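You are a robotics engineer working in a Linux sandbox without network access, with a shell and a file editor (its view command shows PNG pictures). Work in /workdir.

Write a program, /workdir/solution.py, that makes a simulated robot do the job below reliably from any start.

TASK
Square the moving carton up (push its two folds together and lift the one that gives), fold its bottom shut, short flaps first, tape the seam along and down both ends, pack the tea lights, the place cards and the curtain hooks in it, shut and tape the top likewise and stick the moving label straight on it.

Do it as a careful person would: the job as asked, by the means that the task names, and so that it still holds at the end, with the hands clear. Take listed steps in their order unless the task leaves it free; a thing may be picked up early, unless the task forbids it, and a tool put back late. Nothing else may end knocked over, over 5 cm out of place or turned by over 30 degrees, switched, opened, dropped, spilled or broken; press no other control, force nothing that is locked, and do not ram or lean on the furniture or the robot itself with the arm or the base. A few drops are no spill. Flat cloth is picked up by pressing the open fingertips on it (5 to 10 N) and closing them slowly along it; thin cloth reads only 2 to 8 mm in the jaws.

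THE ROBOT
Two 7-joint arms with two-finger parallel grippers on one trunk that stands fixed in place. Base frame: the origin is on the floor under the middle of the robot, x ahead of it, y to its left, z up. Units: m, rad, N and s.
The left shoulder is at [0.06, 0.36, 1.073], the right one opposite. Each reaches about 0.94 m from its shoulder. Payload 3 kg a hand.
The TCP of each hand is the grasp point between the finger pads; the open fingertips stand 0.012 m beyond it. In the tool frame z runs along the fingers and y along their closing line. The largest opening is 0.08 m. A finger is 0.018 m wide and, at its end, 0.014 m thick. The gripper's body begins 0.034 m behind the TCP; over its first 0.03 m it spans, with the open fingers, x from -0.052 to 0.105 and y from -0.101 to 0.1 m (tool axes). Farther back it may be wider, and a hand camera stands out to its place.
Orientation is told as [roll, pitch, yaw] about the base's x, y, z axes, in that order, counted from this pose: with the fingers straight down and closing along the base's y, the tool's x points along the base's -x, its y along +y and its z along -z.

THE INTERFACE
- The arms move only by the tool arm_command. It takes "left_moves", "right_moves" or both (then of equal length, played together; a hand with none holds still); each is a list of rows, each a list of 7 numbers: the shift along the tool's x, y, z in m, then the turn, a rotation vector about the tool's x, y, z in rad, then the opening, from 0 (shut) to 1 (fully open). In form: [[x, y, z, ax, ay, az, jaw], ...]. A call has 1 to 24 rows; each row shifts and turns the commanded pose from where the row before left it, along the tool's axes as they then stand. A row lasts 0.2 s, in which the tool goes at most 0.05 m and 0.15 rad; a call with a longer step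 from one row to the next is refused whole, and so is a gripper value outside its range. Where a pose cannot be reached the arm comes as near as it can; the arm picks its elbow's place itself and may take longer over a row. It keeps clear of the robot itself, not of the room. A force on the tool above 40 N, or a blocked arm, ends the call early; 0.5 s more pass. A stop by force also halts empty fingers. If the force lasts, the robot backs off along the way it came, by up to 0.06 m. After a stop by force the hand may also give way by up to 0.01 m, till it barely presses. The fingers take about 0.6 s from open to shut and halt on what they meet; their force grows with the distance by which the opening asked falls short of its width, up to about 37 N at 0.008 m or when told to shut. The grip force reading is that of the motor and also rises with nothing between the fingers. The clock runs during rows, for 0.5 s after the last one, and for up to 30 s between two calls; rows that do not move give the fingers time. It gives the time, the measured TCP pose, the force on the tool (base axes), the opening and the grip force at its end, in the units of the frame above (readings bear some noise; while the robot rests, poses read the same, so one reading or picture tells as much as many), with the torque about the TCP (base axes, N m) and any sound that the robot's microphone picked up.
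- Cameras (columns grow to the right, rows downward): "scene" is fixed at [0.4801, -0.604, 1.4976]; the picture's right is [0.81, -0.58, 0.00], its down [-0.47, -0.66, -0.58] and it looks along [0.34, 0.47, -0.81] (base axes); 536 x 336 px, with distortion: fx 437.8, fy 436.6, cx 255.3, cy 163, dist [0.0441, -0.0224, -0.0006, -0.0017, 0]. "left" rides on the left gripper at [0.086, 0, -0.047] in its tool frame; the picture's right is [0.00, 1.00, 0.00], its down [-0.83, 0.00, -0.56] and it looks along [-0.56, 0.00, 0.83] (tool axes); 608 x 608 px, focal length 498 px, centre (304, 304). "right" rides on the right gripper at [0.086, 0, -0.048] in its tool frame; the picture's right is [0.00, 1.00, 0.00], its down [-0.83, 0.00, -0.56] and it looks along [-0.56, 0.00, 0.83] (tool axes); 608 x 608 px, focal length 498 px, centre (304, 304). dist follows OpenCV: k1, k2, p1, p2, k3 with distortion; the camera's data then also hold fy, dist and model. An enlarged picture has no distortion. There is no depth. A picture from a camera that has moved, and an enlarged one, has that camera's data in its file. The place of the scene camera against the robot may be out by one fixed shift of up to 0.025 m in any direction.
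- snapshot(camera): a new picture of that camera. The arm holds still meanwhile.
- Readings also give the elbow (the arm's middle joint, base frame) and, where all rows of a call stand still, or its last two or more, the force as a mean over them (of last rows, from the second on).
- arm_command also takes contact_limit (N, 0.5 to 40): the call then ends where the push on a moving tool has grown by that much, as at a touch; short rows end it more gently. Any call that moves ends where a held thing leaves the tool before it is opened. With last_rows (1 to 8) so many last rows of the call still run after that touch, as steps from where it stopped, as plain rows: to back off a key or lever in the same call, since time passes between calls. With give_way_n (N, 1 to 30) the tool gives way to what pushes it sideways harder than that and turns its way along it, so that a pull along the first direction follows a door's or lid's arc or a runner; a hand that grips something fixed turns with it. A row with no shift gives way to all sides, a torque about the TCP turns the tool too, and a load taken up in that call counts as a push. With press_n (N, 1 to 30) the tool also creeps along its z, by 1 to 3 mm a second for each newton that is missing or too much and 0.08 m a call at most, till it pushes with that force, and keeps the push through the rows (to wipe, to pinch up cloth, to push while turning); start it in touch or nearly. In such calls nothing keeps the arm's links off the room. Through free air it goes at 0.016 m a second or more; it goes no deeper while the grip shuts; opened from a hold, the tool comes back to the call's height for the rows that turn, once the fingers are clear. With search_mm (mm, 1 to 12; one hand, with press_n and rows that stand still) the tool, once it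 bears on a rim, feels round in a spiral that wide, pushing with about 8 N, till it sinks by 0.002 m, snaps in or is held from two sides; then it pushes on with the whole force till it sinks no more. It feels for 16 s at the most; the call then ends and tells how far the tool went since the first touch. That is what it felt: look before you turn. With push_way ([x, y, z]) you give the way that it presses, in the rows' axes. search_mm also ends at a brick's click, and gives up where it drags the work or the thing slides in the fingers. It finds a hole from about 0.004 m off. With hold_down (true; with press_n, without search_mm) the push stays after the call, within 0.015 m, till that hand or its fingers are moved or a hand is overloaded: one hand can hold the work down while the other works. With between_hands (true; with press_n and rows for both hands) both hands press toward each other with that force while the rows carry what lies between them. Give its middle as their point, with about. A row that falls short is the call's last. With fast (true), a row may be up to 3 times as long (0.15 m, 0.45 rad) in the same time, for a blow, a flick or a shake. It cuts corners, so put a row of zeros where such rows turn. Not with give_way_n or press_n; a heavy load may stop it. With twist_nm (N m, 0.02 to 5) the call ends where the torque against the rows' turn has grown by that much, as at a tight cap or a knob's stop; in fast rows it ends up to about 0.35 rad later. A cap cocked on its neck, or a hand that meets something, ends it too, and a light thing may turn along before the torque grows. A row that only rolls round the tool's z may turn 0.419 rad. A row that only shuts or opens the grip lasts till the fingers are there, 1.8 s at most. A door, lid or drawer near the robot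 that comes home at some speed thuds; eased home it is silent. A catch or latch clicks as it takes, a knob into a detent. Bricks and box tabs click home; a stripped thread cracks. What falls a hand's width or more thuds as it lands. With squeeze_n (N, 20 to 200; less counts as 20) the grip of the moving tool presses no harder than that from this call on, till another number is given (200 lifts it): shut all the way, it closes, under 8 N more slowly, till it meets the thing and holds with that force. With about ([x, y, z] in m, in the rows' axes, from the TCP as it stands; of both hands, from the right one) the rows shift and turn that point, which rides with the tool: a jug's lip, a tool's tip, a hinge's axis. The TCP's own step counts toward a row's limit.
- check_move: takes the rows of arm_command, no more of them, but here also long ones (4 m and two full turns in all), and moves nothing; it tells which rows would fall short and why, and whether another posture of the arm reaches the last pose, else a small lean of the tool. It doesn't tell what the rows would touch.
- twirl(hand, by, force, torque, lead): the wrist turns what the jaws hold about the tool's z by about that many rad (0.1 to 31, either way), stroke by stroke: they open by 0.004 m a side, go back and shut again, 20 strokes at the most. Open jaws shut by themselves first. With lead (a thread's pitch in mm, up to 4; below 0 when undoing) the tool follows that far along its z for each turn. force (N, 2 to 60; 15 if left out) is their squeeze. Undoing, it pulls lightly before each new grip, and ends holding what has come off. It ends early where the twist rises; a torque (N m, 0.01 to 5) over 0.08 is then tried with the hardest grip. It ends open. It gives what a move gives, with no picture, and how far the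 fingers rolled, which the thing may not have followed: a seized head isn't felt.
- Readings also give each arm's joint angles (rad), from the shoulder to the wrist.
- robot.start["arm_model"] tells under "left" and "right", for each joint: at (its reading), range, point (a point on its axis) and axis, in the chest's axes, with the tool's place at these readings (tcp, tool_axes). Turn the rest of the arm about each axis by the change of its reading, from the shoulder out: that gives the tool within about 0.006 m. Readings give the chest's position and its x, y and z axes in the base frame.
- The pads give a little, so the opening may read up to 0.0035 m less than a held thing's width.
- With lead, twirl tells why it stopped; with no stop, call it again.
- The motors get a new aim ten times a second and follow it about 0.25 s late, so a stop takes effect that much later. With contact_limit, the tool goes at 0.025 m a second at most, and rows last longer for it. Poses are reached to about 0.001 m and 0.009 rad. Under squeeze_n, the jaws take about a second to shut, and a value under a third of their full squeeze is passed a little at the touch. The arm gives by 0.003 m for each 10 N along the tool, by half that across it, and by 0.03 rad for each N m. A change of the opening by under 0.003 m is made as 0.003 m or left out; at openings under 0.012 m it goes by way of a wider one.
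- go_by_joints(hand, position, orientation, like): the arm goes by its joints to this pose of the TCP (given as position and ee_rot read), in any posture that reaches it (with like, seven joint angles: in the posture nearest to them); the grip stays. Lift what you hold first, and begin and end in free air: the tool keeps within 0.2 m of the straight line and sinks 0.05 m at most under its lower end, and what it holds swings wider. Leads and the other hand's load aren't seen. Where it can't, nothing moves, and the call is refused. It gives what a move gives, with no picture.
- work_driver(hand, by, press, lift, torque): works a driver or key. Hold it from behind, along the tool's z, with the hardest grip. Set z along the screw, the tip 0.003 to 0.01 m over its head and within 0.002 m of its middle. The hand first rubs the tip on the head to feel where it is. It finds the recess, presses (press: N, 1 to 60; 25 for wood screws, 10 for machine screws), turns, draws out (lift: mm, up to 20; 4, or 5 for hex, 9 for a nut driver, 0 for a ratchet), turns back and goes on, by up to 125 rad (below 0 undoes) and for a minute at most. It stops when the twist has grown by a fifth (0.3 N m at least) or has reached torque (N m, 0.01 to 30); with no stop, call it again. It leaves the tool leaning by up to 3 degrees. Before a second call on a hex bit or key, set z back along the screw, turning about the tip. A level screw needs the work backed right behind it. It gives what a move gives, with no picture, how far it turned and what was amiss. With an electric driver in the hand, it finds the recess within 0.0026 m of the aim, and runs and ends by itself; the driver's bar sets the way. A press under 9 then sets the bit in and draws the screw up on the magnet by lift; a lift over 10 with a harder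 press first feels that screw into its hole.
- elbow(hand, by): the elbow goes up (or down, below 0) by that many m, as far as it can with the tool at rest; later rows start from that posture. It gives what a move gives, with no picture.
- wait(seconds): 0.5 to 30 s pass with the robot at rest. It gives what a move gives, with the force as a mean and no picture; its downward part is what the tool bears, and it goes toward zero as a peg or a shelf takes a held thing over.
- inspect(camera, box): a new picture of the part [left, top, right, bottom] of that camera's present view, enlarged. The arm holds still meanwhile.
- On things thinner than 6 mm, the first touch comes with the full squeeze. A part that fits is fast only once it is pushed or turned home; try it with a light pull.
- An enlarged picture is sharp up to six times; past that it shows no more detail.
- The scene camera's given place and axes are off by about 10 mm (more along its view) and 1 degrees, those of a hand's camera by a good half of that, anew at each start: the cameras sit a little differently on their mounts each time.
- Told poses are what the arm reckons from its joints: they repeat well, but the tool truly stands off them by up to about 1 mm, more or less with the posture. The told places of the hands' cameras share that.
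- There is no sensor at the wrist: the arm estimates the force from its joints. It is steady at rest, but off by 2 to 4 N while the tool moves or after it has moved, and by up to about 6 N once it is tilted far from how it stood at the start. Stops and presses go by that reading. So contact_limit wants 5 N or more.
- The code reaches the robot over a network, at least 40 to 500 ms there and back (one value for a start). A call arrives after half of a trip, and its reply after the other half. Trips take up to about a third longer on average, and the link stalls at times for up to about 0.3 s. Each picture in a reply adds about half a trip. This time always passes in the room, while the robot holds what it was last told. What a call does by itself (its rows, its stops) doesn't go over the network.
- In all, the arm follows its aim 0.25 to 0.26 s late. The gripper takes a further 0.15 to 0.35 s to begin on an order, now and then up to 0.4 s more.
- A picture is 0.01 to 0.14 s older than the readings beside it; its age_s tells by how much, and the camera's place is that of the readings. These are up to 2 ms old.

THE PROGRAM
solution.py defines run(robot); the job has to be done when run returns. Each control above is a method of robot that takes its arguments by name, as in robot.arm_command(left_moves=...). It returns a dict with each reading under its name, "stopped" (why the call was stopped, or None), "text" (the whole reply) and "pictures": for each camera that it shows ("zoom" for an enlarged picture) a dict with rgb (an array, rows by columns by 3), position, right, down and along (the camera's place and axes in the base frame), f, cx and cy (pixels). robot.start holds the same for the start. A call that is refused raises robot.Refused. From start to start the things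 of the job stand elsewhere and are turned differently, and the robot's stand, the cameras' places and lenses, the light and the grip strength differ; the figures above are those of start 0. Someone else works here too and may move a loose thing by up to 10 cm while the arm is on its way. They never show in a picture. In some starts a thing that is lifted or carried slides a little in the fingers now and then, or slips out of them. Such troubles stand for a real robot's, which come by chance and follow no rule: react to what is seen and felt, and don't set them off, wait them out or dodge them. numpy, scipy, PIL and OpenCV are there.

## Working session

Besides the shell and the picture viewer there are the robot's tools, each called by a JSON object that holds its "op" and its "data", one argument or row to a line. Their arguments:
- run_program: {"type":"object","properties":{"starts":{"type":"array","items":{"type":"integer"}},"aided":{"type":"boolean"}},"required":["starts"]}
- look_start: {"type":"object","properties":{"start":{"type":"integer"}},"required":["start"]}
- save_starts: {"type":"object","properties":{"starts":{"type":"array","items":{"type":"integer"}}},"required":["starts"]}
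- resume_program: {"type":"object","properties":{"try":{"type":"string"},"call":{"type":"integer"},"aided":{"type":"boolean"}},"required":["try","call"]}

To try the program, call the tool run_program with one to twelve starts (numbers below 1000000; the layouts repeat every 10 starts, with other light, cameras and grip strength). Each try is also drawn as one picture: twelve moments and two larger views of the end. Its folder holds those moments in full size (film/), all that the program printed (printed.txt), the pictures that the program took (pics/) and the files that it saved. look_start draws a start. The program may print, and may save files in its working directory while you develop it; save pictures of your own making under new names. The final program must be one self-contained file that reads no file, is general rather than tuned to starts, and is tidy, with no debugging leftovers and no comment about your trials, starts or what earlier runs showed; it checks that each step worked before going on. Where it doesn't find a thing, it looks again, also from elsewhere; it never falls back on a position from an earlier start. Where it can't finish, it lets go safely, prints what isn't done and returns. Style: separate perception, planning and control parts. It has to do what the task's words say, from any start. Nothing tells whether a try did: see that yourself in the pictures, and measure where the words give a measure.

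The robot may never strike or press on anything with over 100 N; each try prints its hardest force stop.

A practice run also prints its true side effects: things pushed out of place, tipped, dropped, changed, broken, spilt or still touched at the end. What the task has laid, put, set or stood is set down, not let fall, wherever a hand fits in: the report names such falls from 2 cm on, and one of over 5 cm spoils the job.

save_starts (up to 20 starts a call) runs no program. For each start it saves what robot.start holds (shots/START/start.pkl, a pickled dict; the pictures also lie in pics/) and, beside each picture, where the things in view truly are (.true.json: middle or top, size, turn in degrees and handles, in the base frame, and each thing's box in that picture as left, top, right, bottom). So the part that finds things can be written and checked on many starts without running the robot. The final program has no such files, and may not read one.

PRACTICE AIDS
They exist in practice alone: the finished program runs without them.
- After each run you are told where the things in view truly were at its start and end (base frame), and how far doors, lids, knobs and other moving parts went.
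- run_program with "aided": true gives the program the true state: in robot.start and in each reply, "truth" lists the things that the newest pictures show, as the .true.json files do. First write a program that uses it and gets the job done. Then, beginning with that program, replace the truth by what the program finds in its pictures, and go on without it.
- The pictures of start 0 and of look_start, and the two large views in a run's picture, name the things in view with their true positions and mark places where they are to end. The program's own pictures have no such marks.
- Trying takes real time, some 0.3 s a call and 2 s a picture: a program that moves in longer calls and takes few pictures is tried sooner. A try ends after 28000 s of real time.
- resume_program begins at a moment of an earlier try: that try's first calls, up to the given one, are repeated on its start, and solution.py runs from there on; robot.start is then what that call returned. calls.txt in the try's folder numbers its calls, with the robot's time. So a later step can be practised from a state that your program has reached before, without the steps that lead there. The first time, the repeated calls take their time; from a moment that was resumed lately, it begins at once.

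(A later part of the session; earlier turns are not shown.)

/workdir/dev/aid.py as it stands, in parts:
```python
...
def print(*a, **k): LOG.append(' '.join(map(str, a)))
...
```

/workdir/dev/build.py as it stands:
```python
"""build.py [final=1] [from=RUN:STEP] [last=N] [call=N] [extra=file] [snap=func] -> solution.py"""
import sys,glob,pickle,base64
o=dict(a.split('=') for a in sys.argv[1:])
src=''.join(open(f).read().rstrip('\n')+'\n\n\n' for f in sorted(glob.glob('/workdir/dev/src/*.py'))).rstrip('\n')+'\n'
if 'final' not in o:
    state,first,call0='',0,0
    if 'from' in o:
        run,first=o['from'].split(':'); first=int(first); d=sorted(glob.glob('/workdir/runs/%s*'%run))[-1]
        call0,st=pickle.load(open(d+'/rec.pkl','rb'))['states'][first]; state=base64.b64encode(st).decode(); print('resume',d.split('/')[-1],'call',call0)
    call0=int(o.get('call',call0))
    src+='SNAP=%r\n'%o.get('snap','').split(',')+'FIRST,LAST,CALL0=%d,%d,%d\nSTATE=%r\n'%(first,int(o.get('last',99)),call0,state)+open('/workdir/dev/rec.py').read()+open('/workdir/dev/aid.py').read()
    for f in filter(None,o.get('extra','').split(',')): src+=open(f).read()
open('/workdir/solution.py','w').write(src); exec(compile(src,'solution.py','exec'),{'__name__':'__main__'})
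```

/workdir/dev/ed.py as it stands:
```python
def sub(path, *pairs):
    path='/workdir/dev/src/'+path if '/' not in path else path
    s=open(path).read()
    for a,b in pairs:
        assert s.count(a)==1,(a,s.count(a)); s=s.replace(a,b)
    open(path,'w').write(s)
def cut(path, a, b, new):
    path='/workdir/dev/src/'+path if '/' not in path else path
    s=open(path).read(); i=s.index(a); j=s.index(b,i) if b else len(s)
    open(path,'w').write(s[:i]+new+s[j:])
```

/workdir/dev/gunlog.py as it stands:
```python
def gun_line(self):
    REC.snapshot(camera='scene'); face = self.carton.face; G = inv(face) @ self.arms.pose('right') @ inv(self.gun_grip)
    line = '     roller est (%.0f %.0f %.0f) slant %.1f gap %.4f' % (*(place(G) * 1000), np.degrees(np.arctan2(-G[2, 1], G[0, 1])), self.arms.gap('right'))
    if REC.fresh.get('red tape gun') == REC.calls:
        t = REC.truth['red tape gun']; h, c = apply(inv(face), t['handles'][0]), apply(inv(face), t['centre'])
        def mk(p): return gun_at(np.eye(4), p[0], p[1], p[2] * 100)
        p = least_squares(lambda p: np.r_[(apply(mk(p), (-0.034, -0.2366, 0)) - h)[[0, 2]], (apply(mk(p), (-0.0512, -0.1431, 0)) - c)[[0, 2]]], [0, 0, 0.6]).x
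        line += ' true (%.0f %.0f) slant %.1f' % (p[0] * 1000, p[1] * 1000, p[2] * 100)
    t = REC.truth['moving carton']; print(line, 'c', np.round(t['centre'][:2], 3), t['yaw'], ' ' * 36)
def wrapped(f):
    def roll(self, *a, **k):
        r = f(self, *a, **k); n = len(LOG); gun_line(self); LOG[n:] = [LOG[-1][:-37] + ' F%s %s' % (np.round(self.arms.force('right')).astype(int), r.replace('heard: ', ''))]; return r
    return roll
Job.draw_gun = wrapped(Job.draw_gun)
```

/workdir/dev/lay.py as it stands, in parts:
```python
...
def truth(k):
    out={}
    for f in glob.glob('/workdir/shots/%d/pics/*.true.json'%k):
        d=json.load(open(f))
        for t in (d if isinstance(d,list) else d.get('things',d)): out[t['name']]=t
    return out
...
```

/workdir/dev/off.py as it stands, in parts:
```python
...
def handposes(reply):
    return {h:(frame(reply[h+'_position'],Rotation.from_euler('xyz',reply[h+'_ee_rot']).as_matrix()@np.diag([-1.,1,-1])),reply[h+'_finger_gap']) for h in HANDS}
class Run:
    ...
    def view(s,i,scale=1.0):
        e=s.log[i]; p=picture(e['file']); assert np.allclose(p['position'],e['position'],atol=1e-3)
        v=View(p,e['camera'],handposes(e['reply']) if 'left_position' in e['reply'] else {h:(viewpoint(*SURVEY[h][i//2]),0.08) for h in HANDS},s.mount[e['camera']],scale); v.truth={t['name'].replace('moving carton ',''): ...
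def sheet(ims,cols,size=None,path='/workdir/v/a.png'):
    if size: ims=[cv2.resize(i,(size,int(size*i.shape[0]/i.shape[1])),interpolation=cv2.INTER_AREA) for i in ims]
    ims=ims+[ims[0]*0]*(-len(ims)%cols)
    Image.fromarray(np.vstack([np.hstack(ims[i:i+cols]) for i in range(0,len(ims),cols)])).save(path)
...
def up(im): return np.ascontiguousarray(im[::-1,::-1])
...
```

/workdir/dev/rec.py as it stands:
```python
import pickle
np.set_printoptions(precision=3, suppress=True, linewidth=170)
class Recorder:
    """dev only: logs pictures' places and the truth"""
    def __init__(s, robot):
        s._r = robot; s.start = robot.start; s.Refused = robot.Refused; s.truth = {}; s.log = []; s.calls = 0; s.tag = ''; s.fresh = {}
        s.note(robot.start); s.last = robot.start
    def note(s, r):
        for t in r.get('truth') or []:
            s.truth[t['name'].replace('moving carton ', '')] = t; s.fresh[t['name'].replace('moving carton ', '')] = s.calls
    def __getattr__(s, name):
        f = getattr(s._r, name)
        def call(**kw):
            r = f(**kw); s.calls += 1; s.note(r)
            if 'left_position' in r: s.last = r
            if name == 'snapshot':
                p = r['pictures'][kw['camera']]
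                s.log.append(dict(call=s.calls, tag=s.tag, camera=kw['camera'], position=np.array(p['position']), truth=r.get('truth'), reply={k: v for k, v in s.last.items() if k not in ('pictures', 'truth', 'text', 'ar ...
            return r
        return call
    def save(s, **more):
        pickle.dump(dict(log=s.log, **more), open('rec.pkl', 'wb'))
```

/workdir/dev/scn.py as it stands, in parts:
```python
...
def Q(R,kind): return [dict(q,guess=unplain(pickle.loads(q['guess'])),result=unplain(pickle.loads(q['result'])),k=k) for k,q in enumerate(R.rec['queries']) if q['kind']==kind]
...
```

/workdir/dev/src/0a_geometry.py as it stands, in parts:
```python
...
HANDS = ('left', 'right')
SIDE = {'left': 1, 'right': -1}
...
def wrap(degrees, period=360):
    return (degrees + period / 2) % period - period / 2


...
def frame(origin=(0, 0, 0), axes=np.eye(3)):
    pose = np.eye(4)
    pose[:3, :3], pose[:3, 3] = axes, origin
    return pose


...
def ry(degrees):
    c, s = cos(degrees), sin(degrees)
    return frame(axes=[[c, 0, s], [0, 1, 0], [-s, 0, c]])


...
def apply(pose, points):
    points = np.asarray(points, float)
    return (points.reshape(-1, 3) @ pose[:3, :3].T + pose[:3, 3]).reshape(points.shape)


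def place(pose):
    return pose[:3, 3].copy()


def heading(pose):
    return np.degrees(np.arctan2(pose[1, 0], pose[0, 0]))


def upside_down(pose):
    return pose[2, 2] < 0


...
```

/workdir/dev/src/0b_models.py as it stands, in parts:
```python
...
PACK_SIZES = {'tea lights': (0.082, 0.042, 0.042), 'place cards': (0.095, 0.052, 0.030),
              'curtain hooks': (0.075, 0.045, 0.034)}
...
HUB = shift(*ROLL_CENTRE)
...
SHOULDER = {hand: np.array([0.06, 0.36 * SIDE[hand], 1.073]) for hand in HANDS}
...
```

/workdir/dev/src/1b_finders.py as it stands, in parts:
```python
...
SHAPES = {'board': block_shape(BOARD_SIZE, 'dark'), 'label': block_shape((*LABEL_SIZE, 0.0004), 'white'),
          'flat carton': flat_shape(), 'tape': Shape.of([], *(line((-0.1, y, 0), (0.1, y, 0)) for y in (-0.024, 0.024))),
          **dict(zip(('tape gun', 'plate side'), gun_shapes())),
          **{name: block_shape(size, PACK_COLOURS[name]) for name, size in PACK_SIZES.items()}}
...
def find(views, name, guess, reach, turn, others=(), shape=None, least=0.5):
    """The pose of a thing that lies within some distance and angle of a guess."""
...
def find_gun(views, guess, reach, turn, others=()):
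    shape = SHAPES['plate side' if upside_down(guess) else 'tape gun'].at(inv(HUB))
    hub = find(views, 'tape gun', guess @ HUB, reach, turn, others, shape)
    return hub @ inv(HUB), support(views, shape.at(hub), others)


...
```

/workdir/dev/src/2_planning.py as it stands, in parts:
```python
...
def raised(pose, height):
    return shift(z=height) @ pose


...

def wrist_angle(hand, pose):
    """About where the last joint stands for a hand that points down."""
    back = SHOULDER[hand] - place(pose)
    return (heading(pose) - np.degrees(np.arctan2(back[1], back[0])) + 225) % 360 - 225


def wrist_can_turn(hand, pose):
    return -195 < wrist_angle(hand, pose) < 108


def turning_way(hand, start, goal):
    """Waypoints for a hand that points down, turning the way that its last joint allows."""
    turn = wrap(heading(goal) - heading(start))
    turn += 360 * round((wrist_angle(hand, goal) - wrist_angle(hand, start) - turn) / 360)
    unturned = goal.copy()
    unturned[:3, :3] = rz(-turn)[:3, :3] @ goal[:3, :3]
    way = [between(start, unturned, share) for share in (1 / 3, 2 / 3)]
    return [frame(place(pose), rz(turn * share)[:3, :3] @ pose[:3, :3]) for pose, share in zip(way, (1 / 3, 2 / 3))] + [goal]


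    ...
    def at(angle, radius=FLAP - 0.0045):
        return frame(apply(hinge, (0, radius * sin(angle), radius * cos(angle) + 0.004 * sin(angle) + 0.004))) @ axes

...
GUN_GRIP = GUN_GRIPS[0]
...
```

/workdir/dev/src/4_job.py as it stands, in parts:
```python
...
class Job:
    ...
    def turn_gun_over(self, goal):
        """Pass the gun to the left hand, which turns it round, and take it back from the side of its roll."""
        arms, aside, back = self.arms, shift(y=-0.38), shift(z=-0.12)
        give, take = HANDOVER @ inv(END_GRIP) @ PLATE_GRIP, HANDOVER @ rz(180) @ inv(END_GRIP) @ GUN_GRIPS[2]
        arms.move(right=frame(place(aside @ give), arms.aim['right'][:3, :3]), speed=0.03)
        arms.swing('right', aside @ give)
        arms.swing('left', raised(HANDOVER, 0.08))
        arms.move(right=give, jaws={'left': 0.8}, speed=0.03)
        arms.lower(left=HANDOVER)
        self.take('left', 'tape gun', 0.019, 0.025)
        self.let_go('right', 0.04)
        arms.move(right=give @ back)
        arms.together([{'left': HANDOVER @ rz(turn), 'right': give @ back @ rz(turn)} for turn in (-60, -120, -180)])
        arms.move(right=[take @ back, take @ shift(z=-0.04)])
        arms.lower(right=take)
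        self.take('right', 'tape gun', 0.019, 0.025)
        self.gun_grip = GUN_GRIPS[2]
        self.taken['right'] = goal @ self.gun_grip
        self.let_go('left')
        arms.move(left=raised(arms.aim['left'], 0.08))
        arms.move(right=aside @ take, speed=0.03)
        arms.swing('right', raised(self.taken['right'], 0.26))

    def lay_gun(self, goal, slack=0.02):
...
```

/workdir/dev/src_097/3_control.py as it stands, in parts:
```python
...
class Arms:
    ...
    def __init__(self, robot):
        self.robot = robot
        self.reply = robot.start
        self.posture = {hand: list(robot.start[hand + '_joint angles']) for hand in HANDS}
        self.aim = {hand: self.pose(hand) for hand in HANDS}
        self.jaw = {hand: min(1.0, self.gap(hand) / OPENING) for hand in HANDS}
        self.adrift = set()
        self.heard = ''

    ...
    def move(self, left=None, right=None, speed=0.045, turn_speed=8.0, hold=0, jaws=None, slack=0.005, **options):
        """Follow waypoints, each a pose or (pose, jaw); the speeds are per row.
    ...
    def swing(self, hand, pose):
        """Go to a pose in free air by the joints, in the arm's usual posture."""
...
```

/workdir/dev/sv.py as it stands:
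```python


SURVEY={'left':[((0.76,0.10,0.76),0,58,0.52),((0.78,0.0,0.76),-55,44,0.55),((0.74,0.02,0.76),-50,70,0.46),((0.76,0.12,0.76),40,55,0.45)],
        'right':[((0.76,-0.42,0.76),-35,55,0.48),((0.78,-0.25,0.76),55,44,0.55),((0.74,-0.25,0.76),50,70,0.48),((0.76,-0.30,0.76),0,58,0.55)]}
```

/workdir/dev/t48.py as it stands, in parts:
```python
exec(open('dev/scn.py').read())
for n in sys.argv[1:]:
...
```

```bash
cd /workdir; grep -h 'LIM7' runs/09[26]*/log.txt runs/085*/log.txt | sed 's/#[0-9]* //; s/:[0-9]* / /' | awk '{print $1}' | sort | uniq -c; grep -h 'LIM7' runs/096*/log.txt | cut -c1-150 | head -20; grep -h 'LIM' runs/09[26]*/log.txt runs/085*/log.txt | grep -o '^ *#[0-9]* [a-z_]*\|[lr] LIM[0-9]' | paste -sd' ' | sed 's/ *#[0-9]* /\n/g' | sort | uniq -c
```

```text
     11 open_and_stand
      9 pick
      1 recover
      3 take
   #244 pick:1878  r LIM7 q[ 1.2 1.2 -0.8 1.1 1.1 1.1 2. ] 
   #246 pick:1882  r LIM7 q[ 1.2 1.2 -0.8 1.1 1.1 1.  2. ] 
   #247 pick:1883  r LIM7 q[ 1.2 1.3 -0.8 1.  1.2 1.  2. ] 
   #248 take:1550  r LIM7 q[ 1.2 1.3 -0.8 1.  1.2 1.  2. ] gap 0.0517 
      1 
     86 draw_gun r LIM4
     69 finish_tape r LIM4
     21 open_and_stand l LIM2
     11 open_and_stand r LIM7
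      9 pick r LIM7
     80 press_gun r LIM4
      1 recover r LIM7
      3 take r LIM7
```

```bash
cd /workdir; export OMP_NUM_THREADS=1 OPENBLAS_NUM_THREADS=1; cat > dev/t47.py <<'E'
exec(open('dev/scn.py').read())
rows=[]
for d in sorted(glob.glob('runs/085*')+glob.glob('runs/092*')+glob.glob('runs/096*')):
    R=Run(d[5:])
    for q in Q(R,'find'):
        if q['name'] in PACK_SIZES and q['reach']==0.06:
            e=R.log[q['views'][0]]; h=e['camera']; P=handposes(e['reply'])[h][0]; back=SHOULDER[h]-place(P)
            w=(SIDE[h]*(heading(P)-np.degrees(np.arctan2(back[1],back[0])))+225)%360-225
            rows.append((h,round(w),round(np.degrees(e['reply'][h+'_joint angles'][6])),d[5:].replace('start',''),q['name'][:3]))
for h in HANDS: print(h,' '.join('%d/%d'%r[1:3] for r in sorted(rows) if r[0]==h))
print([r for r in rows if r[1]<-150 or r[1]>125])
E
python3 dev/t47.py
```

```text
left -79/-41 -77/-55 -76/-58 -76/-58 -73/-50 -68/-58 -68/-58 -68/-57 -67/-57 -67/-56 -67/-56 -67/-43 -64/-55 -60/-43 -60/-40 -60/-33 -56/-40 -56/-35 16/16 25/26 32/32 32/33 32/36
right -221/100 -221/101 -220/101 -220/114 -220/114 -219/114 -214/111 -210/111 32/28 33/29 33/29 39/36 39/36 40/36 40/36 40/36 40/36 40/37 41/36 48/44 48/45 49/45 111/74 113/75 115/75 116/76 120/85 120/85 120/88 120/88 121/83 121/84 121/84 121/84 122/82 122/85 124/83 124/91 125/92 125/92 127/91 127/91 127/93 130/92 130/93 130/94 132/92 133/103 133/103 133/103 133/103 133/103 133/103 134/96
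[('right', 133, 103, '085_71', 'pla'), ('right', -210, 111, '085_72', 'tea'), ('right', -214, 111, '085_72', 'tea'), ('right', 132, 92, '085_72', 'pla'), ('right', -220, 114, '085_73', 'pla'), ('right', 130, 92, '085_73', 'cur'), ('right', -221, 100, '085_74', 'tea'), ('right', 133, 103, '085_76', 'pla'), ('right', 127, 93, '085_76', 'pla'), ('right', 127, 91, '085_77', 'pla'), ('right', 133, 103, '085_79', 'pla'), ('right', -220, 114, '092_53', 'pla'), ('right', 130, 93, '092_53', 'cur'), ('right', 133, 103, '092_81', 'pla'), ('right', -220, 101, '092_84', 'tea'), ('right', -219, 114, '096_53', 'pla'), ('right', 130, 94, '096_53', 'cur'), ('right', -221, 101, '096_84', 'tea'), ('right', 134, 96, '096_88', 'pla'), ('right', 133, 103, '096_89', 'pla'), ('right', 133, 103, '096_96', 'pla'), ('right', 127, 91, '096_97', 'pla')]
```

```bash
cd /workdir; export OMP_NUM_THREADS=1 OPENBLAS_NUM_THREADS=1; python3 - <<'E'
exec(open('dev/ed.py').read())
cut('2_planning.py','def wrist_angle','    unturned = goal','''def wrist_angle(hand, pose):
    """How far the arm must turn a hand that points down; the two arms mirror each other."""
    back = SHOULDER[hand] - place(pose)
    return (SIDE[hand] * (heading(pose) - np.degrees(np.arctan2(back[1], back[0]))) + 195) % 360 - 195


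def wrist_can_turn(hand, pose):
    return -172 < wrist_angle(hand, pose) < 150


def turning_way(hand, start, goal):
    """Waypoints for a hand that points down, turning the way that its last joint allows."""
    turn = wrap(heading(goal) - heading(start))
    turn += 360 * round((SIDE[hand] * (wrist_angle(hand, goal) - wrist_angle(hand, start)) - turn) / 360)
''')
sub('1b_finders.py',("""    shape = SHAPES['plate side' if upside_down(guess) else 'tape gun'].at(inv(HUB))
    hub = find(views, 'tape gun', guess @ HUB, reach, turn, others, shape)
""","""    \"\"\"The gun with the same side up as in a guess, and how well the pictures bear it out.\"\"\"
    side, least = ('plate side', 0.42) if upside_down(guess) else ('tape gun', 0.58)
    shape = SHAPES[side].at(inv(HUB))
    hub = find(views, 'tape gun', guess @ HUB, reach, turn, others, shape, least)
"""))
sub('4_job.py',("""        arms.move(right=frame(place(aside @ give), arms.aim['right'][:3, :3]), speed=0.03)
        arms.swing('right', aside @ give)
""","""        arms.move(right=[*turning_way('right', arms.aim['right'], aside @ give @ ry(90)), aside @ give], speed=0.03)
"""),
("""        arms.move(right=aside @ take, speed=0.03)
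        arms.swing('right', raised(self.taken['right'], 0.26))
""","""        arms.move(right=[aside @ take, aside @ take @ ry(-90)], speed=0.03)
"""))
E
grep -h 'tape gun p.* r0.12' runs/08[5]*/log.txt runs/09[26]*/log.txt | grep -v NOTSEEN | awk '{print $5}' | sort | uniq -c | head -5
python3 dev/build.py from=085_start78:8 call=146 last=10 extra=dev/one.py; cat dev/one.py
```

```text
      4 s0.63
      2 s0.64
      2 s0.65
      4 s0.66
      4 s0.67
resume 085_start78 call 138
ATTEMPTS = 1
```

{"op": "resume_program", "data": {
  "try": "085_start78",
  "call": 146,
  "aided": true
}}

```text
start 78: the program ran to its end; ended at 480 s after 48 calls; force stops 0; side effects: none; picture: runs/099_start78/film.png
truly, at the start (base frame, m): moving carton middle [0.71, -0.219, 0.742], turned -95.0 degrees; tea lights middle [0.635, 0.021, 0.77], turned -7.0 degrees; moving carton inside top [0.666, -0.215, 0.823], turned -95.0 degrees; place cards middle [0.614, 0.14, 0.764], turned -93.0 degrees; curtain hooks middle [0.699, 0.136, 0.766], turned -84.0 degrees; moving label middle [0.83, 0.088, 0.824], turned -89.0 degrees; moving carton front bottom flap middle [0.619, -0.211, 0.742], turned to 0.0 degrees (shut 90.0, open 0.0); moving carton left bottom flap middle [0.626, -0.181, 0.748], turned to 0.0 degrees (shut 90.0, open 0.0); moving carton back bottom flap middle [0.606, -0.37, 0.751], turned to 0.0 degrees (shut 90.0, open 0.0); moving carton left wall middle [0.713, -0.188, 0.748], turned to 2.0 degrees (shut 90.0, open 0.0); moving carton back wall middle [0.697, -0.378, 0.751], turned to 178.0 degrees (shut 90.0, open 0.0); moving carton left top flap middle [0.8, -0.196, 0.748], turned to 0.0 degrees (shut 90.0, open 0.0);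 moving carton front top flap middle [0.801, -0.226, 0.742], turned to 0.0 degrees (shut 90.0, open 0.0); moving carton back top flap middle [0.788, -0.386, 0.751], turned to 0.0 degrees (shut 90.0, open 0.0); black felt board middle [0.749, 0.097, 0.744], turned -89.0 degrees; label feeder middle [0.856, 0.088, 0.786], turned -89.0 degrees
truly, at the end (base frame, m): moving carton middle [0.654, -0.139, 0.871], turned 178.0 degrees; tea lights middle [0.635, 0.021, 0.77], turned -7.0 degrees; moving carton inside top [0.652, -0.22, 0.916], turned 178.0 degrees; place cards middle [0.614, 0.14, 0.764], turned -93.0 degrees; curtain hooks middle [0.699, 0.136, 0.766], turned -84.0 degrees; moving label middle [0.83, 0.088, 0.824], turned -89.0 degrees; moving carton front bottom flap middle [0.653, -0.179, 0.922], turned to 90.3 degrees (shut 90.0, open 0.0); moving carton right bottom flap middle [0.577, -0.219, 0.918], turned to 90.0 degrees (shut 90.0, open 0.0); moving carton back bottom flap middle [0.644, -0.261, 0.922], turned to 90.2 degrees (shut 90.0, open 0.0); moving carton left bottom flap middle [0.72, -0.221, 0.918], turned to 90.0 degrees (shut 90.0, open 0.0); red tape gun middle [0.737, -0.623, 0.769], turned -6.0 degrees; moving carton right wall middle [0.537, -0.217, 0.871], turned to 87.6 degrees (shut 90.0, open 0.0); moving carton left wall middle [0.76, -0.224, 0.871], turned to 87.6 degrees (shut 90.0, open 0.0); moving carton back wall middle [0.642, -0.302, 0.871], turned to 92.4 degrees (shut 90.0, open 0.0); moving carton front top flap middle [0.654, -0.14, 0.78], turned to 1.8 degrees (shut 90.0, open 0.0); moving carton right top flap middle [0.537, -0.216, 0.784], turned to -0.0 degrees (shut 90.0, open 0.0)
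truly, parts that move: moving carton front bottom flap turns from 90 (shut) to 0 (open) degrees: 0 at the start, 0 to 90.3 on the way, 90.3 at the end; moving carton left bottom flap turns from 90 (shut) to 0 (open) degrees: 0 at the start, 0 to 90 on the way, 90 at the end; moving carton back bottom flap turns from 90 (shut) to 0 (open) degrees: 0 at the start, 0 to 90.3 on the way, 90.2 at the end; moving carton left wall turns from 90 (shut) to 0 (open) degrees: 2 at the start, 2 to 87.6 on the way, 87.6 at the end; moving carton back wall turns from 90 (shut) to 0 (open) degrees: 178 at the start, 92.2 to 178 on the way, 92.4 at the end; moving carton left top flap turns from 90 (shut) to 0 (open) degrees: 0 at the start, 0 to 0 on the way, 0 at the end; moving carton front top flap turns from 90 (shut) to 0 (open) degrees: 0 at the start, 0 to 1.9 on the way, 1.8 at the end; moving carton back top flap turns from 90 (shut) to 0 (open) degrees: 0 at the start, 0 to 0 on the way, 0 at the end
FAILED | Could not tape the bottom: the tape did not part
```

```bash
cd /workdir; cut -c1-200 runs/099_start78/log.txt | head -50
```

```text
== 8 tape the bottom (call 146, 371 s)
  tape gun p0 r0.12 s0.62 moved (-29 -13 -2.6) err (-97 74 1.7)
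   #152 take:1594  gap 0.0220 
   #154 tape:1887  r F[ 3  0 -6] e[0 0 0] 
  held gun p1 s0.71 [ -0.   -0.9 -18.9] -5.9 true [  0.   -1.2 -21.5] -6.4
  carton p2 s0.65 (0.648 -0.224 0.871|-2) moved (0 -1 -0.6) c88 [86 86 44 49] err (-1 -2 -0.2) c+0 [-2, -2, -8, 0] tilt 90
   #163 start_tape:1859  l F[-1  0 12] e[ 0 -1  8] 
   #164 start_tape:1861  l F[-1 -1 12] e[ 0 -1  8] 
   #165 draw_gun:1850  l F[-2  0 12] e[-1 -1  7] r F[ 9 -2 -4] e[1 0 1] rip
   #166 draw_gun:1850  l F[-2  0 12] e[-1 -2  7] r F[ 7 -3 -5] e[ 1 -1  1] 
   #167 draw_gun:1850  l F[-3  0 12] e[-2 -2  7] r F[ 7 -2 -4] e[ 2 -2  1] rip
   #168 draw_gun:1850  l F[-1 -1 11] e[-1 -1  7] r F[ 4 -1  5] e[1 0 5] rip
   #169 start_tape:1864  r F[ 4 -1  6] e[ 1 -1  6] 
  carton p3 s0.63 (0.648 -0.222 0.871|-2) moved (-0 2 0.1) c88 [90 90 90 90] err (-1 -0 -0.1) c-0 [0, 0, 0, 0] tilt 90
   #172 finish_tape:1870  r F[ 4 -1  7] e[ 0 -1  6] 
   #173 finish_tape:1871  l F[-5  0 20] e[ 0 -1 13] r F[ 4 -2  6] e[ 0 -1  6] 
   #174 draw_gun:1850  l F[-5  0 20] e[ 0 -1 13] r F[ 5 -2  5] e[0 0 6] rip
   #175 draw_gun:1850  l F[-5  0 20] e[ 0 -1 13] r F[ 5 -1  6] e[0 0 6] rip
   #177 draw_gun:1850  l F[-5  0 20] e[ 0 -1 13] r F[ 4 -2  2] e[ 0 -1  5] rip
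   #179 draw_gun:1850  l F[-5  0 20] e[ 0 -1 13] r F[ 4 -2 -6] e[-1 -1  1] r LIM4 q[-0.2 -0.6 0.1 3.  1.6 1.4 -0.3] 
   #180 draw_gun:1850  l F[-4  0 20] e[ 1 -1 13] r F[ 0 -3 -6] e[-1 -1  1] r LIM4 q[-0.2 -0.4 0.1 3.  1.7 1.4 -0.5] 
   #181 draw_gun:1850  l F[-4  0 20] e[ 1 -1 13] r LIM4 q[-0.2 -0.4 0.1 3.  1.7 1.4 -0.6] 
   #182 finish_tape:1875  l F[-4  0 21] e[ 1 -1 13] r F[ 4 -2 -6] e[-1 -1  0] r LIM4 q[-0.3 -0.9 0.1 3.  1.5 1.4 0.2] 
   !! #182 the tape did not part ['finish_tape:1876', 'tape:1895'] [ 0.5  0.7  0.2  1.4  0.3  0.8 -1.1] [-0.3 -0.9  0.1  3.   1.5  1.4  0.2]
Could not tape the bottom: the tape did not part
   #183 recover:1521  l F[2 0 5] e[3 1 4] r F[ 4 -2 -6] e[ 0 -1  0] 
   #184 recover:1524  l F[2 0 5] e[3 1 4] r F[ 4 -2 -6] e[ 0 -1  0] 
   #185 recover:1525  r F[ 4 -2 -6] e[ 0 -1  0] 
   #186 recover:1529  r F[ 4 -2 -6] e[ 0 -1  0] 
   #187 recover:1529  r F[ 4 -2 -6] e[ 0 -1  0] r LIM4 q[-0.3 -0.9 0.1 3.  1.5 1.4 0.2] 
   #188 withdraw_gun:1842  r F[ 5 -3 -6] e[ 1 -1  1] snap
   #192 set_down:1606  TOUCH 
```

```bash
cd /workdir; export OMP_NUM_THREADS=1 OPENBLAS_NUM_THREADS=1; cat > dev/t47.py <<'E'
exec(open('dev/off.py').read())
R=Run('099_start78')
ims=[]
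for i in (0,1,3):
    v=R.view(i); ims.append(up(v.rgb)); print(i,v.truth.get('red tape gun'))
sheet(ims,3,450)
E
python3 dev/t47.py; sed -n 144,155p runs/099_start78/calls.txt;  sed -n 144,152p runs/098_start78/calls.txt
```

```text
0 {'name': 'red tape gun', 'centre': [0.736, -0.62, 0.769], 'size': [0.307, 0.125, 0.058], 'yaw': -8.0, 'tilt': 0, 'foot_top_z': [0.74, 0.798], 'handles': [[0.641, -0.624, 0.769]]}
1 {'name': 'red tape gun', 'centre': [0.83, -0.223, 1.145], 'size': [0.307, 0.125, 0.058], 'yaw': 68.0, 'tilt': 96, 'foot_top_z': [0.987, 1.303], 'handles': [[0.809, -0.233, 1.237]]}
3 {'name': 'red tape gun', 'centre': [0.74, -0.228, 1.086], 'size': [0.307, 0.125, 0.058], 'yaw': -5.0, 'tilt': 88, 'foot_top_z': [0.919, 1.252], 'handles': [[0.692, -0.225, 1.168]]}
144 367.4 s arm_command
145 369.0 s arm_command
146 370.8 s arm_command
147 372.8 s arm_command
148 374.1 s go_by_joints
149 374.2 s snapshot
150 376.4 s arm_command
151 379.0 s arm_command
152 380.8 s arm_command
153 382.1 s arm_command
154 384.3 s arm_command
155 387.7 s arm_command
144 367.4 s arm_command
145 369.0 s arm_command
146 371.2 s arm_command
147 373.2 s arm_command
148 374.5 s go_by_joints
149 374.6 s snapshot
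150 376.3 s go_by_joints
151 376.4 s snapshot
152 378.3 s go_by_joints
```

```bash
cd /workdir; export OMP_NUM_THREADS=1 OPENBLAS_NUM_THREADS=1; cp v/a.png v/b.png; cat > dev/t50.py <<'E'
exec(open('dev/scn.py').read())
for n in sys.argv[1:]:
  for d in sorted(glob.glob('runs/%s*'%n)):
    R=Run(d[5:])
    for q in Q(R,'held'):
        out=d[5:]
        for i in (q['views'][0],q['views'][0]+2):
            if i>=len(R.log): continue
            e=R.log[i]; t={t['name']:t for t in e['truth'] or []}.get('red tape gun')
            if not t: continue
            P,gap=handposes(e['reply'])['right']; G=P@inv(GUN_GRIP)
            h,c=apply(inv(G),t['handles'][0]),apply(inv(G),t['centre']); v=h-c
            out+=' | h %s yaw %.1f pivot %.1f gap %.4f'%(np.round((h-(-0.034,-0.2366,0))*1000),np.degrees(np.arctan2(v[0],-v[1]))-10.4,np.degrees(np.arctan2(v[2],-v[1])),gap)
        print(out)
E
python3 dev/t50.py 096 097 099
```

```text
096_start53 | h [ 0. -0. -2.] yaw 0.4 pivot -0.0 gap 0.0219 | h [ 0.  0. -2.] yaw 0.2 pivot -0.5 gap 0.0219
096_start53 | h [-0. -0. -1.] yaw -0.3 pivot 0.2 gap 0.0219 | h [-0.  1. -1.] yaw -0.1 pivot 0.2 gap 0.0219
096_start82 | h [  0.  -6. -23.] yaw 0.4 pivot 0.3 gap 0.0218 | h [ -1.  -6. -23.] yaw -0.3 pivot -0.7 gap 0.0218
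096_start84 | h [-0.  1. -1.] yaw -0.0 pivot -0.1 gap 0.0219 | h [-0.  0.  0.] yaw -0.5 pivot 0.6 gap 0.0219
096_start84 | h [ 0.  1. -1.] yaw 0.5 pivot -0.1 gap 0.0219 | h [-0.  2.  1.] yaw -0.1 pivot 0.3 gap 0.0219
096_start85 | h [-0. -2. -1.] yaw -0.3 pivot -0.1 gap 0.0220 | h [ 0. -1. -1.] yaw -0.3 pivot 0.1 gap 0.0220
096_start85 | h [ 0. -2. -2.] yaw 0.4 pivot -0.3 gap 0.0220 | h [-0. -1. -2.] yaw 0.1 pivot -0.0 gap 0.0220
096_start88 | h [-0. -1. -1.] yaw -0.2 pivot -0.1 gap 0.0218 | h [-0. -1. -1.] yaw -0.1 pivot -0.5 gap 0.0221
096_start88 | h [-0. -2. -1.] yaw -0.2 pivot -0.2 gap 0.0218 | h [-0. -0. -1.] yaw 0.2 pivot -0.5 gap 0.0218
096_start89 | h [0. 0. 1.] yaw 0.3 pivot 0.3 gap 0.0219 | h [-0.  2. -1.] yaw -0.2 pivot -0.2 gap 0.0219
096_start89 | h [-0.  0.  0.] yaw -0.1 pivot 0.1 gap 0.0219 | h [-1.  1.  1.] yaw -0.2 pivot 0.6 gap 0.0219
096_start96 | h [ 0. -1. -0.] yaw -0.2 pivot -0.5 gap 0.0219 | h [-0. -0. -0.] yaw 0.4 pivot -0.5 gap 0.0219
096_start96 | h [ 0. -1. -1.] yaw -0.1 pivot -0.2 gap 0.0219 | h [-0.  0. -1.] yaw -0.2 pivot -0.2 gap 0.0219
096_start97 | h [-0. -1. -1.] yaw -0.1 pivot -0.4 gap 0.0220 | h [10.  3. -0.] yaw 12.3 pivot -0.4 gap 0.0263
096_start97 | h [ 0. -0. -2.] yaw 0.4 pivot -0.2 gap 0.0220 | h [-0.  1. -1.] yaw 0.3 pivot -0.3 gap 0.0220
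097_start82 | h [  0.  -6. -22.] yaw 0.0 pivot 0.4 gap 0.0218
097_start82 | h [ 0. -2. -0.] yaw 0.4 pivot 0.1 gap 0.0218 | h [-0. -2.  0.] yaw -0.2 pivot -0.1 gap 0.0218
099_start78 | h [-0.  0.  5.] yaw -0.2 pivot 6.4 gap 0.0220 | h [11.  3.  3.] yaw 13.3 pivot 5.0 gap 0.0270
```

View /workdir/v/a.png

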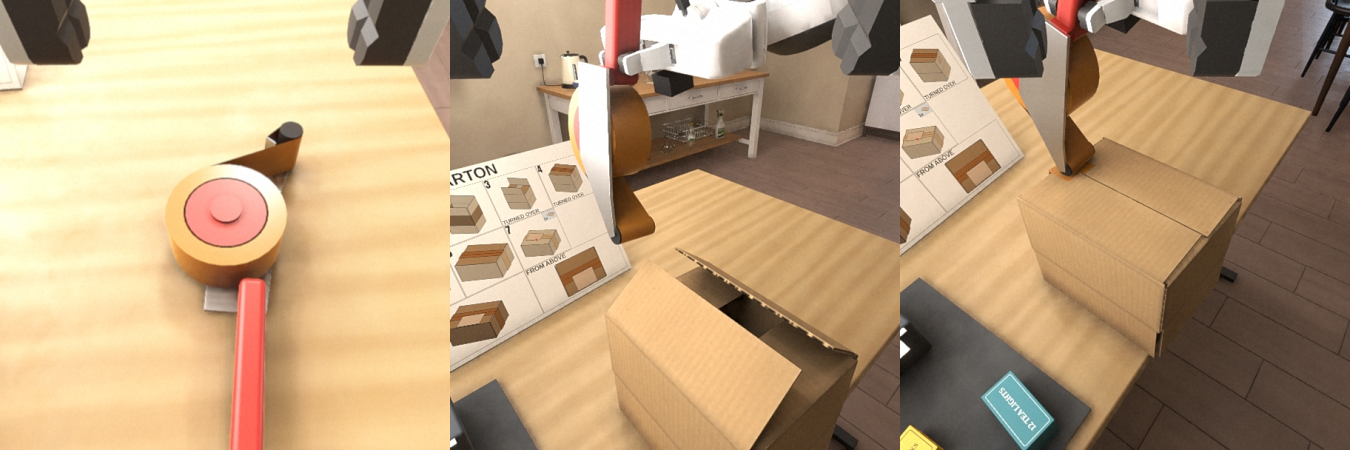

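```bash
cd /workdir; python3 dev/build.py from=085_start78:8 call=146 last=9 extra=dev/one.py,dev/gunlog.py
```

```text
resume 085_start78 call 138
```

{"op": "resume_program", "data": {
  "try": "099_start78",
  "call": 146,
  "aided": true
}}

```text
start 78: the program ran to its end; ended at 458 s after 38 calls; force stops 0; side effects: tape gun on the floor; picture: runs/100_start78/film.png
truly, at the start (base frame, m): moving carton middle [0.71, -0.219, 0.742], turned -95.0 degrees; tea lights middle [0.635, 0.021, 0.77], turned -7.0 degrees; moving carton inside top [0.666, -0.215, 0.823], turned -95.0 degrees; place cards middle [0.614, 0.14, 0.764], turned -93.0 degrees; curtain hooks middle [0.699, 0.136, 0.766], turned -84.0 degrees; moving label middle [0.83, 0.088, 0.824], turned -89.0 degrees; moving carton front bottom flap middle [0.619, -0.211, 0.742], turned to 0.0 degrees (shut 90.0, open 0.0); moving carton left bottom flap middle [0.626, -0.181, 0.748], turned to 0.0 degrees (shut 90.0, open 0.0); moving carton back bottom flap middle [0.606, -0.37, 0.751], turned to 0.0 degrees (shut 90.0, open 0.0); moving carton left wall middle [0.713, -0.188, 0.748], turned to 2.0 degrees (shut 90.0, open 0.0); moving carton back wall middle [0.697, -0.378, 0.751], turned to 178.0 degrees (shut 90.0, open 0.0); moving carton left top flap middle [0.8, -0.196, 0.748], turned to 0.0 degrees (shut 90.0, open 0.0); moving carton front top flap middle [0.801, -0.226, 0.742], turned to 0.0 degrees (shut 90.0, open 0.0); moving carton back top flap middle [0.788, -0.386, 0.751], turned to 0.0 degrees (shut 90.0, open 0.0); black felt board middle [0.749, 0.097, 0.744], turned -89.0 degrees; label feeder middle [0.856, 0.088, 0.786], turned -89.0 degrees
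truly, at the end (base frame, m): moving carton middle [0.658, -0.116, 0.871], turned 171.0 degrees; tea lights middle [0.635, 0.021, 0.77], turned -7.0 degrees; moving carton inside top [0.646, -0.197, 0.916], turned 171.0 degrees; place cards middle [0.614, 0.14, 0.764], turned -93.0 degrees; curtain hooks middle [0.699, 0.136, 0.766], turned -84.0 degrees; moving label middle [0.83, 0.088, 0.824], turned -89.0 degrees; moving carton right bottom flap middle [0.572, -0.188, 0.919], turned to 88.7 degrees (shut 90.0, open 0.0); moving carton back bottom flap middle [0.632, -0.247, 0.948], turned to 49.7 degrees (shut 90.0, open 0.0); moving carton right wall middle [0.532, -0.18, 0.871], turned to 87.8 degrees (shut 90.0, open 0.0); moving carton front bottom flap middle [0.653, -0.148, 0.947], turned to 52.6 degrees (shut 90.0, open 0.0); moving carton back wall middle [0.627, -0.277, 0.871], turned to 92.2 degrees (shut 90.0, open 0.0); moving carton left bottom flap middle [0.713, -0.206, 0.919], turned to 88.8 degrees (shut 90.0, open 0.0); moving carton right top flap middle [0.532, -0.18, 0.784], turned to -0.0 degrees (shut 90.0, open 0.0); moving carton front top flap middle [0.658, -0.117, 0.78], turned to 1.2 degrees (shut 90.0, open 0.0)
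truly, parts that move: moving carton front bottom flap turns from 90 (shut) to 0 (open) degrees: 0 at the start, 0 to 52.7 on the way, 52.6 at the end; moving carton left bottom flap turns from 90 (shut) to 0 (open) degrees: 0 at the start, 0 to 88.8 on the way, 88.8 at the end; moving carton back bottom flap turns from 90 (shut) to 0 (open) degrees: 0 at the start, 0 to 49.8 on the way, 49.7 at the end; moving carton left wall turns from 90 (shut) to 0 (open) degrees: 2 at the start, 2 to 87.8 on the way, 87.8 at the end; moving carton back wall turns from 90 (shut) to 0 (open) degrees: 178 at the start, 92.2 to 178 on the way, 92.2 at the end; moving carton left top flap turns from 90 (shut) to 0 (open) degrees: 0 at the start, 0 to 0 on the way, 0 at the end; moving carton front top flap turns from 90 (shut) to 0 (open) degrees: 0 at the start, 0 to 1.2 on the way, 1.2 at the end; moving carton back top flap turns from 90 (shut) to 0 (open) degrees: 0 at the start, 0 to 0.9 on the way, 0.8 at the end
FAILED | Could not tape the bottom: the left hand fell short by 0.001 m and 45 degrees
```

```bash
cd /workdir; grep -v '^   #.*draw_gun' runs/100_start78/log.txt | cut -c1-200 | head -40
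```

```text
== 8 tape the bottom (call 146, 371 s)
  tape gun p0 r0.12 s0.02 NOTSEEN err (87 -221 -33.7)
  tape gun p1,2,3 r0.40 s0.48 NOTSEEN err (44 -97 60.0)
  tape gun p1,2,3 r0.40 s0.59 moved (-142 50 -59.5) err (-98 -47 0.5)
  tape gun p4 r0.12 s0.50 moved (0 -1 0.5) err (-98 -48 1.0)
  tape gun p5 r0.12 s0.57 moved (0 0 -0.7) err (-98 -48 0.3)
   #164 take:1594  gap 0.0220 
   #172 take:1594  gap 0.0217 
   !! #175 the left hand fell short by 0.001 m and 45 degrees ['_require_arrival:1376', 'turn_gun_over:1800', 'fetch_gun:1787'] [-0.4  0.6  1.6  1.7 -0.6  1.5 -0.6] [-1.5  1.7  1.6  2.3 -0.1  1.2 -3.6
   #175 turn_gun_over:1800  r LIM7 q[-1.5 1.7 1.6 2.3 -0.1 1.2 -3.6] 
Could not tape the bottom: the left hand fell short by 0.001 m and 45 degrees
   #176 recover:1524  r LIM7 q[-1.5 1.7 1.6 2.3 -0.1 1.2 -3.6] 
   #177 recover:1525  r LIM7 q[-1.5 1.7 1.6 2.3 -0.1 1.2 -3.6] 
   #179 recover:1529  r LIM7 q[-1.5 1.7 1.6 2.3 -0.1 1.2 -3.6] 
   #183 let_go:1598  thud
```

```bash
cd /workdir; for f in runs/096*/log.txt; do echo $f; grep 'draw_gun' $f | sed 's/ *#[0-9]* draw_gun:[0-9]* *//; s/l F\[[^]]*\] e\[[^]]*\]//; s/r LIM4 q\[[^]]*\]//; s/r F//; s/  */ /g' | paste -sd'|' | cut -c1-700; done; grep -h 'roller est' runs/09[345]*/log.txt | tail -22 | cut -c1-170
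```

```text
runs/096_start53/log.txt
 [ 7 -2 -5] e[2 0 2] rip| [ 6 0 -5] e[2 0 2] rip| [ 6 -2 -4] e[2 0 2] rip| [ 3 -2 7] e[0 1 6] rip| [ 3 -1 8] e[1 1 6] rip| [ 4 -2 4] e[1 1 6] rip| [ 2 -1 6] e[1 1 5] rip| | [-3 -1 -3] e[-2 3 3] rip| [-4 -1 -2] e[-1 3 2] | [ 7 -2 -4] e[ 2 -1 2] rip| [ 5 -2 -5] e[2 0 2] rip| [ 6 -2 -4] e[2 0 2] rip| [ 3 -2 6] e[1 0 6] rip| [ 4 -2 7] e[1 0 6] rip| [ 3 -2 6] e[0 1 6] rip| [ 3 -2 5] e[0 1 5] rip| | rip| rip snap
runs/096_start82/log.txt

runs/096_start84/log.txt
 [ 7 -1 -4] e[ 2 -1 2] rip| [ 7 -1 -6] e[1 0 1] rip| [ 4 -1 -7] e[2 0 1] rip| [ 2 -1 5] e[1 0 6] rip| [ 2 -2 6] e[0 0 6] rip| [ 2 -1 4] e[0 1 6] rip| [ 1 -2 5] e[0 1 6] rip| | [-8 -2 -5] e[-2 2 1] rip| [-8 -1 -2] e[-2 2 2] | [ 7 0 -4] e[2 0 2] rip| [ 6 0 -6] e[ 2 -1 3] rip| [ 5 -1 -6] e[2 0 3] rip| [2 0 6] e[0 0 5] rip| [1 0 5] e[0 0 5] rip| [ 1 -1 3] e[0 1 5] rip| [3 0 3] e[-1 1 5] rip| | [-6 1 -6] e[-3 1 2] rip| [-6 1 -2] e[-3 1 2] rip
runs/096_start85/log.txt
 [ 6 3 -3] e[2 0 2] rip| [ 5 3 -3] e[2 0 2] rip| rip| [ 1 4 10] e[0 1 7] rip| [2 2 9] e[0 1 7] rip| [1 3 9] e[0 1 7] rip| [0 3 9] e[0 1 6] rip| | [-10 3 0] e[-2 2 2] rip| [-8 3 0] e[-2 2 1] | [ 6 2 -3] e[ 3 -1 2] rip| rip| [ 2 1 -1] e[ 3 -1 4] rip| [1 3 8] e[1 0 6] rip| [-1 3 7] e[0 0 6] rip| [1 2 8] e[0 1 6] rip| [0 3 7] e[0 1 5] rip| | [-9 4 -1] e[-2 1 3] rip| [-9 4 0] e[-3 1 3] rip
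runs/096_start88/log.txt
 [ 7 3 -1] e[1 0 1] rip| [ 8 2 -3] e[1 0 0] rip| rip| [ 3 2 12] e[1 1 7] rip| [ 5 1 13] e[0 1 6] rip| [ 4 2 12] e[0 1 6] rip| [3 1 7] e[0 2 6] rip| [3 2 0] e[0 2 3] | [-4 3 -2] e[-1 2 2] rip| [-3 2 -2] e[-1 3 2] | [9 1 0] e[1 0 1] rip| [ 6 2 -2] e[1 0 1] rip| rip| [2 4 9] e[-1 0 6] rip| [ 3 2 10] e[-1 1 6] rip| [ 4 3 10] e[-1 1 6] rip| [3 1 8] e[-1 1 5] rip| | [-6 3 -1] e[-3 0 2] rip| [-3 2 -1] e[-4 1 2] rip snap
runs/096_start89/log.txt
 [ 7 2 -4] e[1 0 2] rip| [ 5 3 -5] e[ 1 -1 2] rip| [ 7 1 -5] e[ 2 -1 2] rip| [2 3 7] e[0 1 6] rip| [3 3 6] e[0 1 6] rip| [4 2 7] e[-1 1 6] rip| [4 2 4] e[0 1 5] rip| [ 4 2 -4] e[-1 1 4] | [-1 4 -4] e[-2 2 3] rip| [-2 4 -4] e[-2 2 3] rip| [ 7 2 -4] e[1 0 1] rip| [ 7 2 -6] e[ 1 -1 1] rip| [ 9 1 -2] e[2 0 2] rip| [1 2 6] e[0 1 6] rip| [5 2 7] e[0 1 6] rip| [3 3 6] e[0 1 6] rip| [3 2 5] e[0 1 5] rip| | [-2 3 -5] e[-2 2 1] rip| rip snap
runs/096_start96/log.txt
 [ 8 0 -4] e[ 2 -1 2] rip| [ 8 -1 -3] e[ 2 -1 3] rip| [ 7 -1 -1] e[2 0 3] rip| [ 4 -1 7] e[0 0 6] rip| [ 3 -1 7] e[0 1 5] rip| [4 1 9] e[0 1 5] rip| [2 1 7] e[0 1 5] rip| | [-7 0 -2] e[-2 1 2] rip| [-8 -2 -1] e[-2 2 2] rip| [11 -3 -3] e[2 0 2] rip| [ 9 -3 -3] e[ 2 -1 1] rip| [ 8 -2 0] e[ 2 -1 3] rip| [ 4 -2 8] e[0 0 5] rip| [ 4 -2 9] e[0 1 5] rip| [ 4 -2 6] e[1 1 5] rip| [ 5 -2 8] e[0 1 4] rip| | rip| rip
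runs/096_start97/log.txt
 rip| [ 5 0 -4] e[ 2 -1 1] rip| [ 7 0 -4] e[2 0 1] rip| [ 2 0 10] e[1 1 7] rip| [2 0 7] e[0 1 6] rip| [2 0 6] e[0 1 6] rip| [2 0 6] e[0 1 6] rip| [ 2 0 -2] e[0 2 3] | [-4 1 -2] e[-2 1 3] rip| [-4 0 -2] e[-2 2 3] rip| rip| rip| [ 6 -1 -1] e[3 0 3] rip| [ 3 -1 7] e[0 1 6] rip| [1 0 8] e[0 1 6] rip| [ 3 -1 8] e[0 1 6] rip| [ 2 -2 6] e[0 1 5] rip| | rip| rip snap
     roller est (117 0 -48) slant 85.9 gap 0.0224 true (122 -49) slant 84.6 c [ 0.662 -0.142] 175.0 F[ 5 -3 -2] rip
     roller est (116 0 -24) slant 86.0 gap 0.0224 true (122 -26) slant 84.0 c [ 0.662 -0.143] 175.0 F[ 5 -2 -2] rip
     roller est (114 0 0) slant 85.9 gap 0.0224 true (123 -2) slant 83.3 c [ 0.662 -0.143] 175.0 F[ 4 -2 -3] rip
     roller est (45 1 14) slant 84.0 gap 0.0218 true (45 13) slant 83.9 c [ 0.662 -0.143] 175.0 F[ 3 -2  9] rip, rip, rip
     roller est (-3 0 14) slant 79.6 gap 0.0218 true (-2 14) slant 79.2 c [ 0.662 -0.143] 175.0 F[ 2 -1 10] rip, rip
     roller est (-55 1 14) slant 79.8 gap 0.0218 true (-53 13) slant 79.4 c [ 0.662 -0.143] 175.0 F[ 1 -2  7] rip, rip
     roller est (-106 1 13) slant 67.3 gap 0.0218 true (-105 13) slant 67.3 c [ 0.662 -0.142] 175.0 F[ 0 -4  6] rip, riprip
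     roller est (-131 1 -6) slant 34.4 gap 0.0218 true (-130 -6) slant 34.1 c [ 0.662 -0.142] 175.0 F[ 1 -2 -2] 
     roller est (-118 1 -35) slant 29.0 gap 0.0234 true (-128 -48) slant 34.1 c [ 0.663 -0.142] 175.0 F[-4  0 -1] rip, rip
     roller est (-118 1 -48) slant 29.0 gap 0.0234 true (-128 -62) slant 34.1 c [ 0.663 -0.142] 175.0 F[-4 -2  0] 
```

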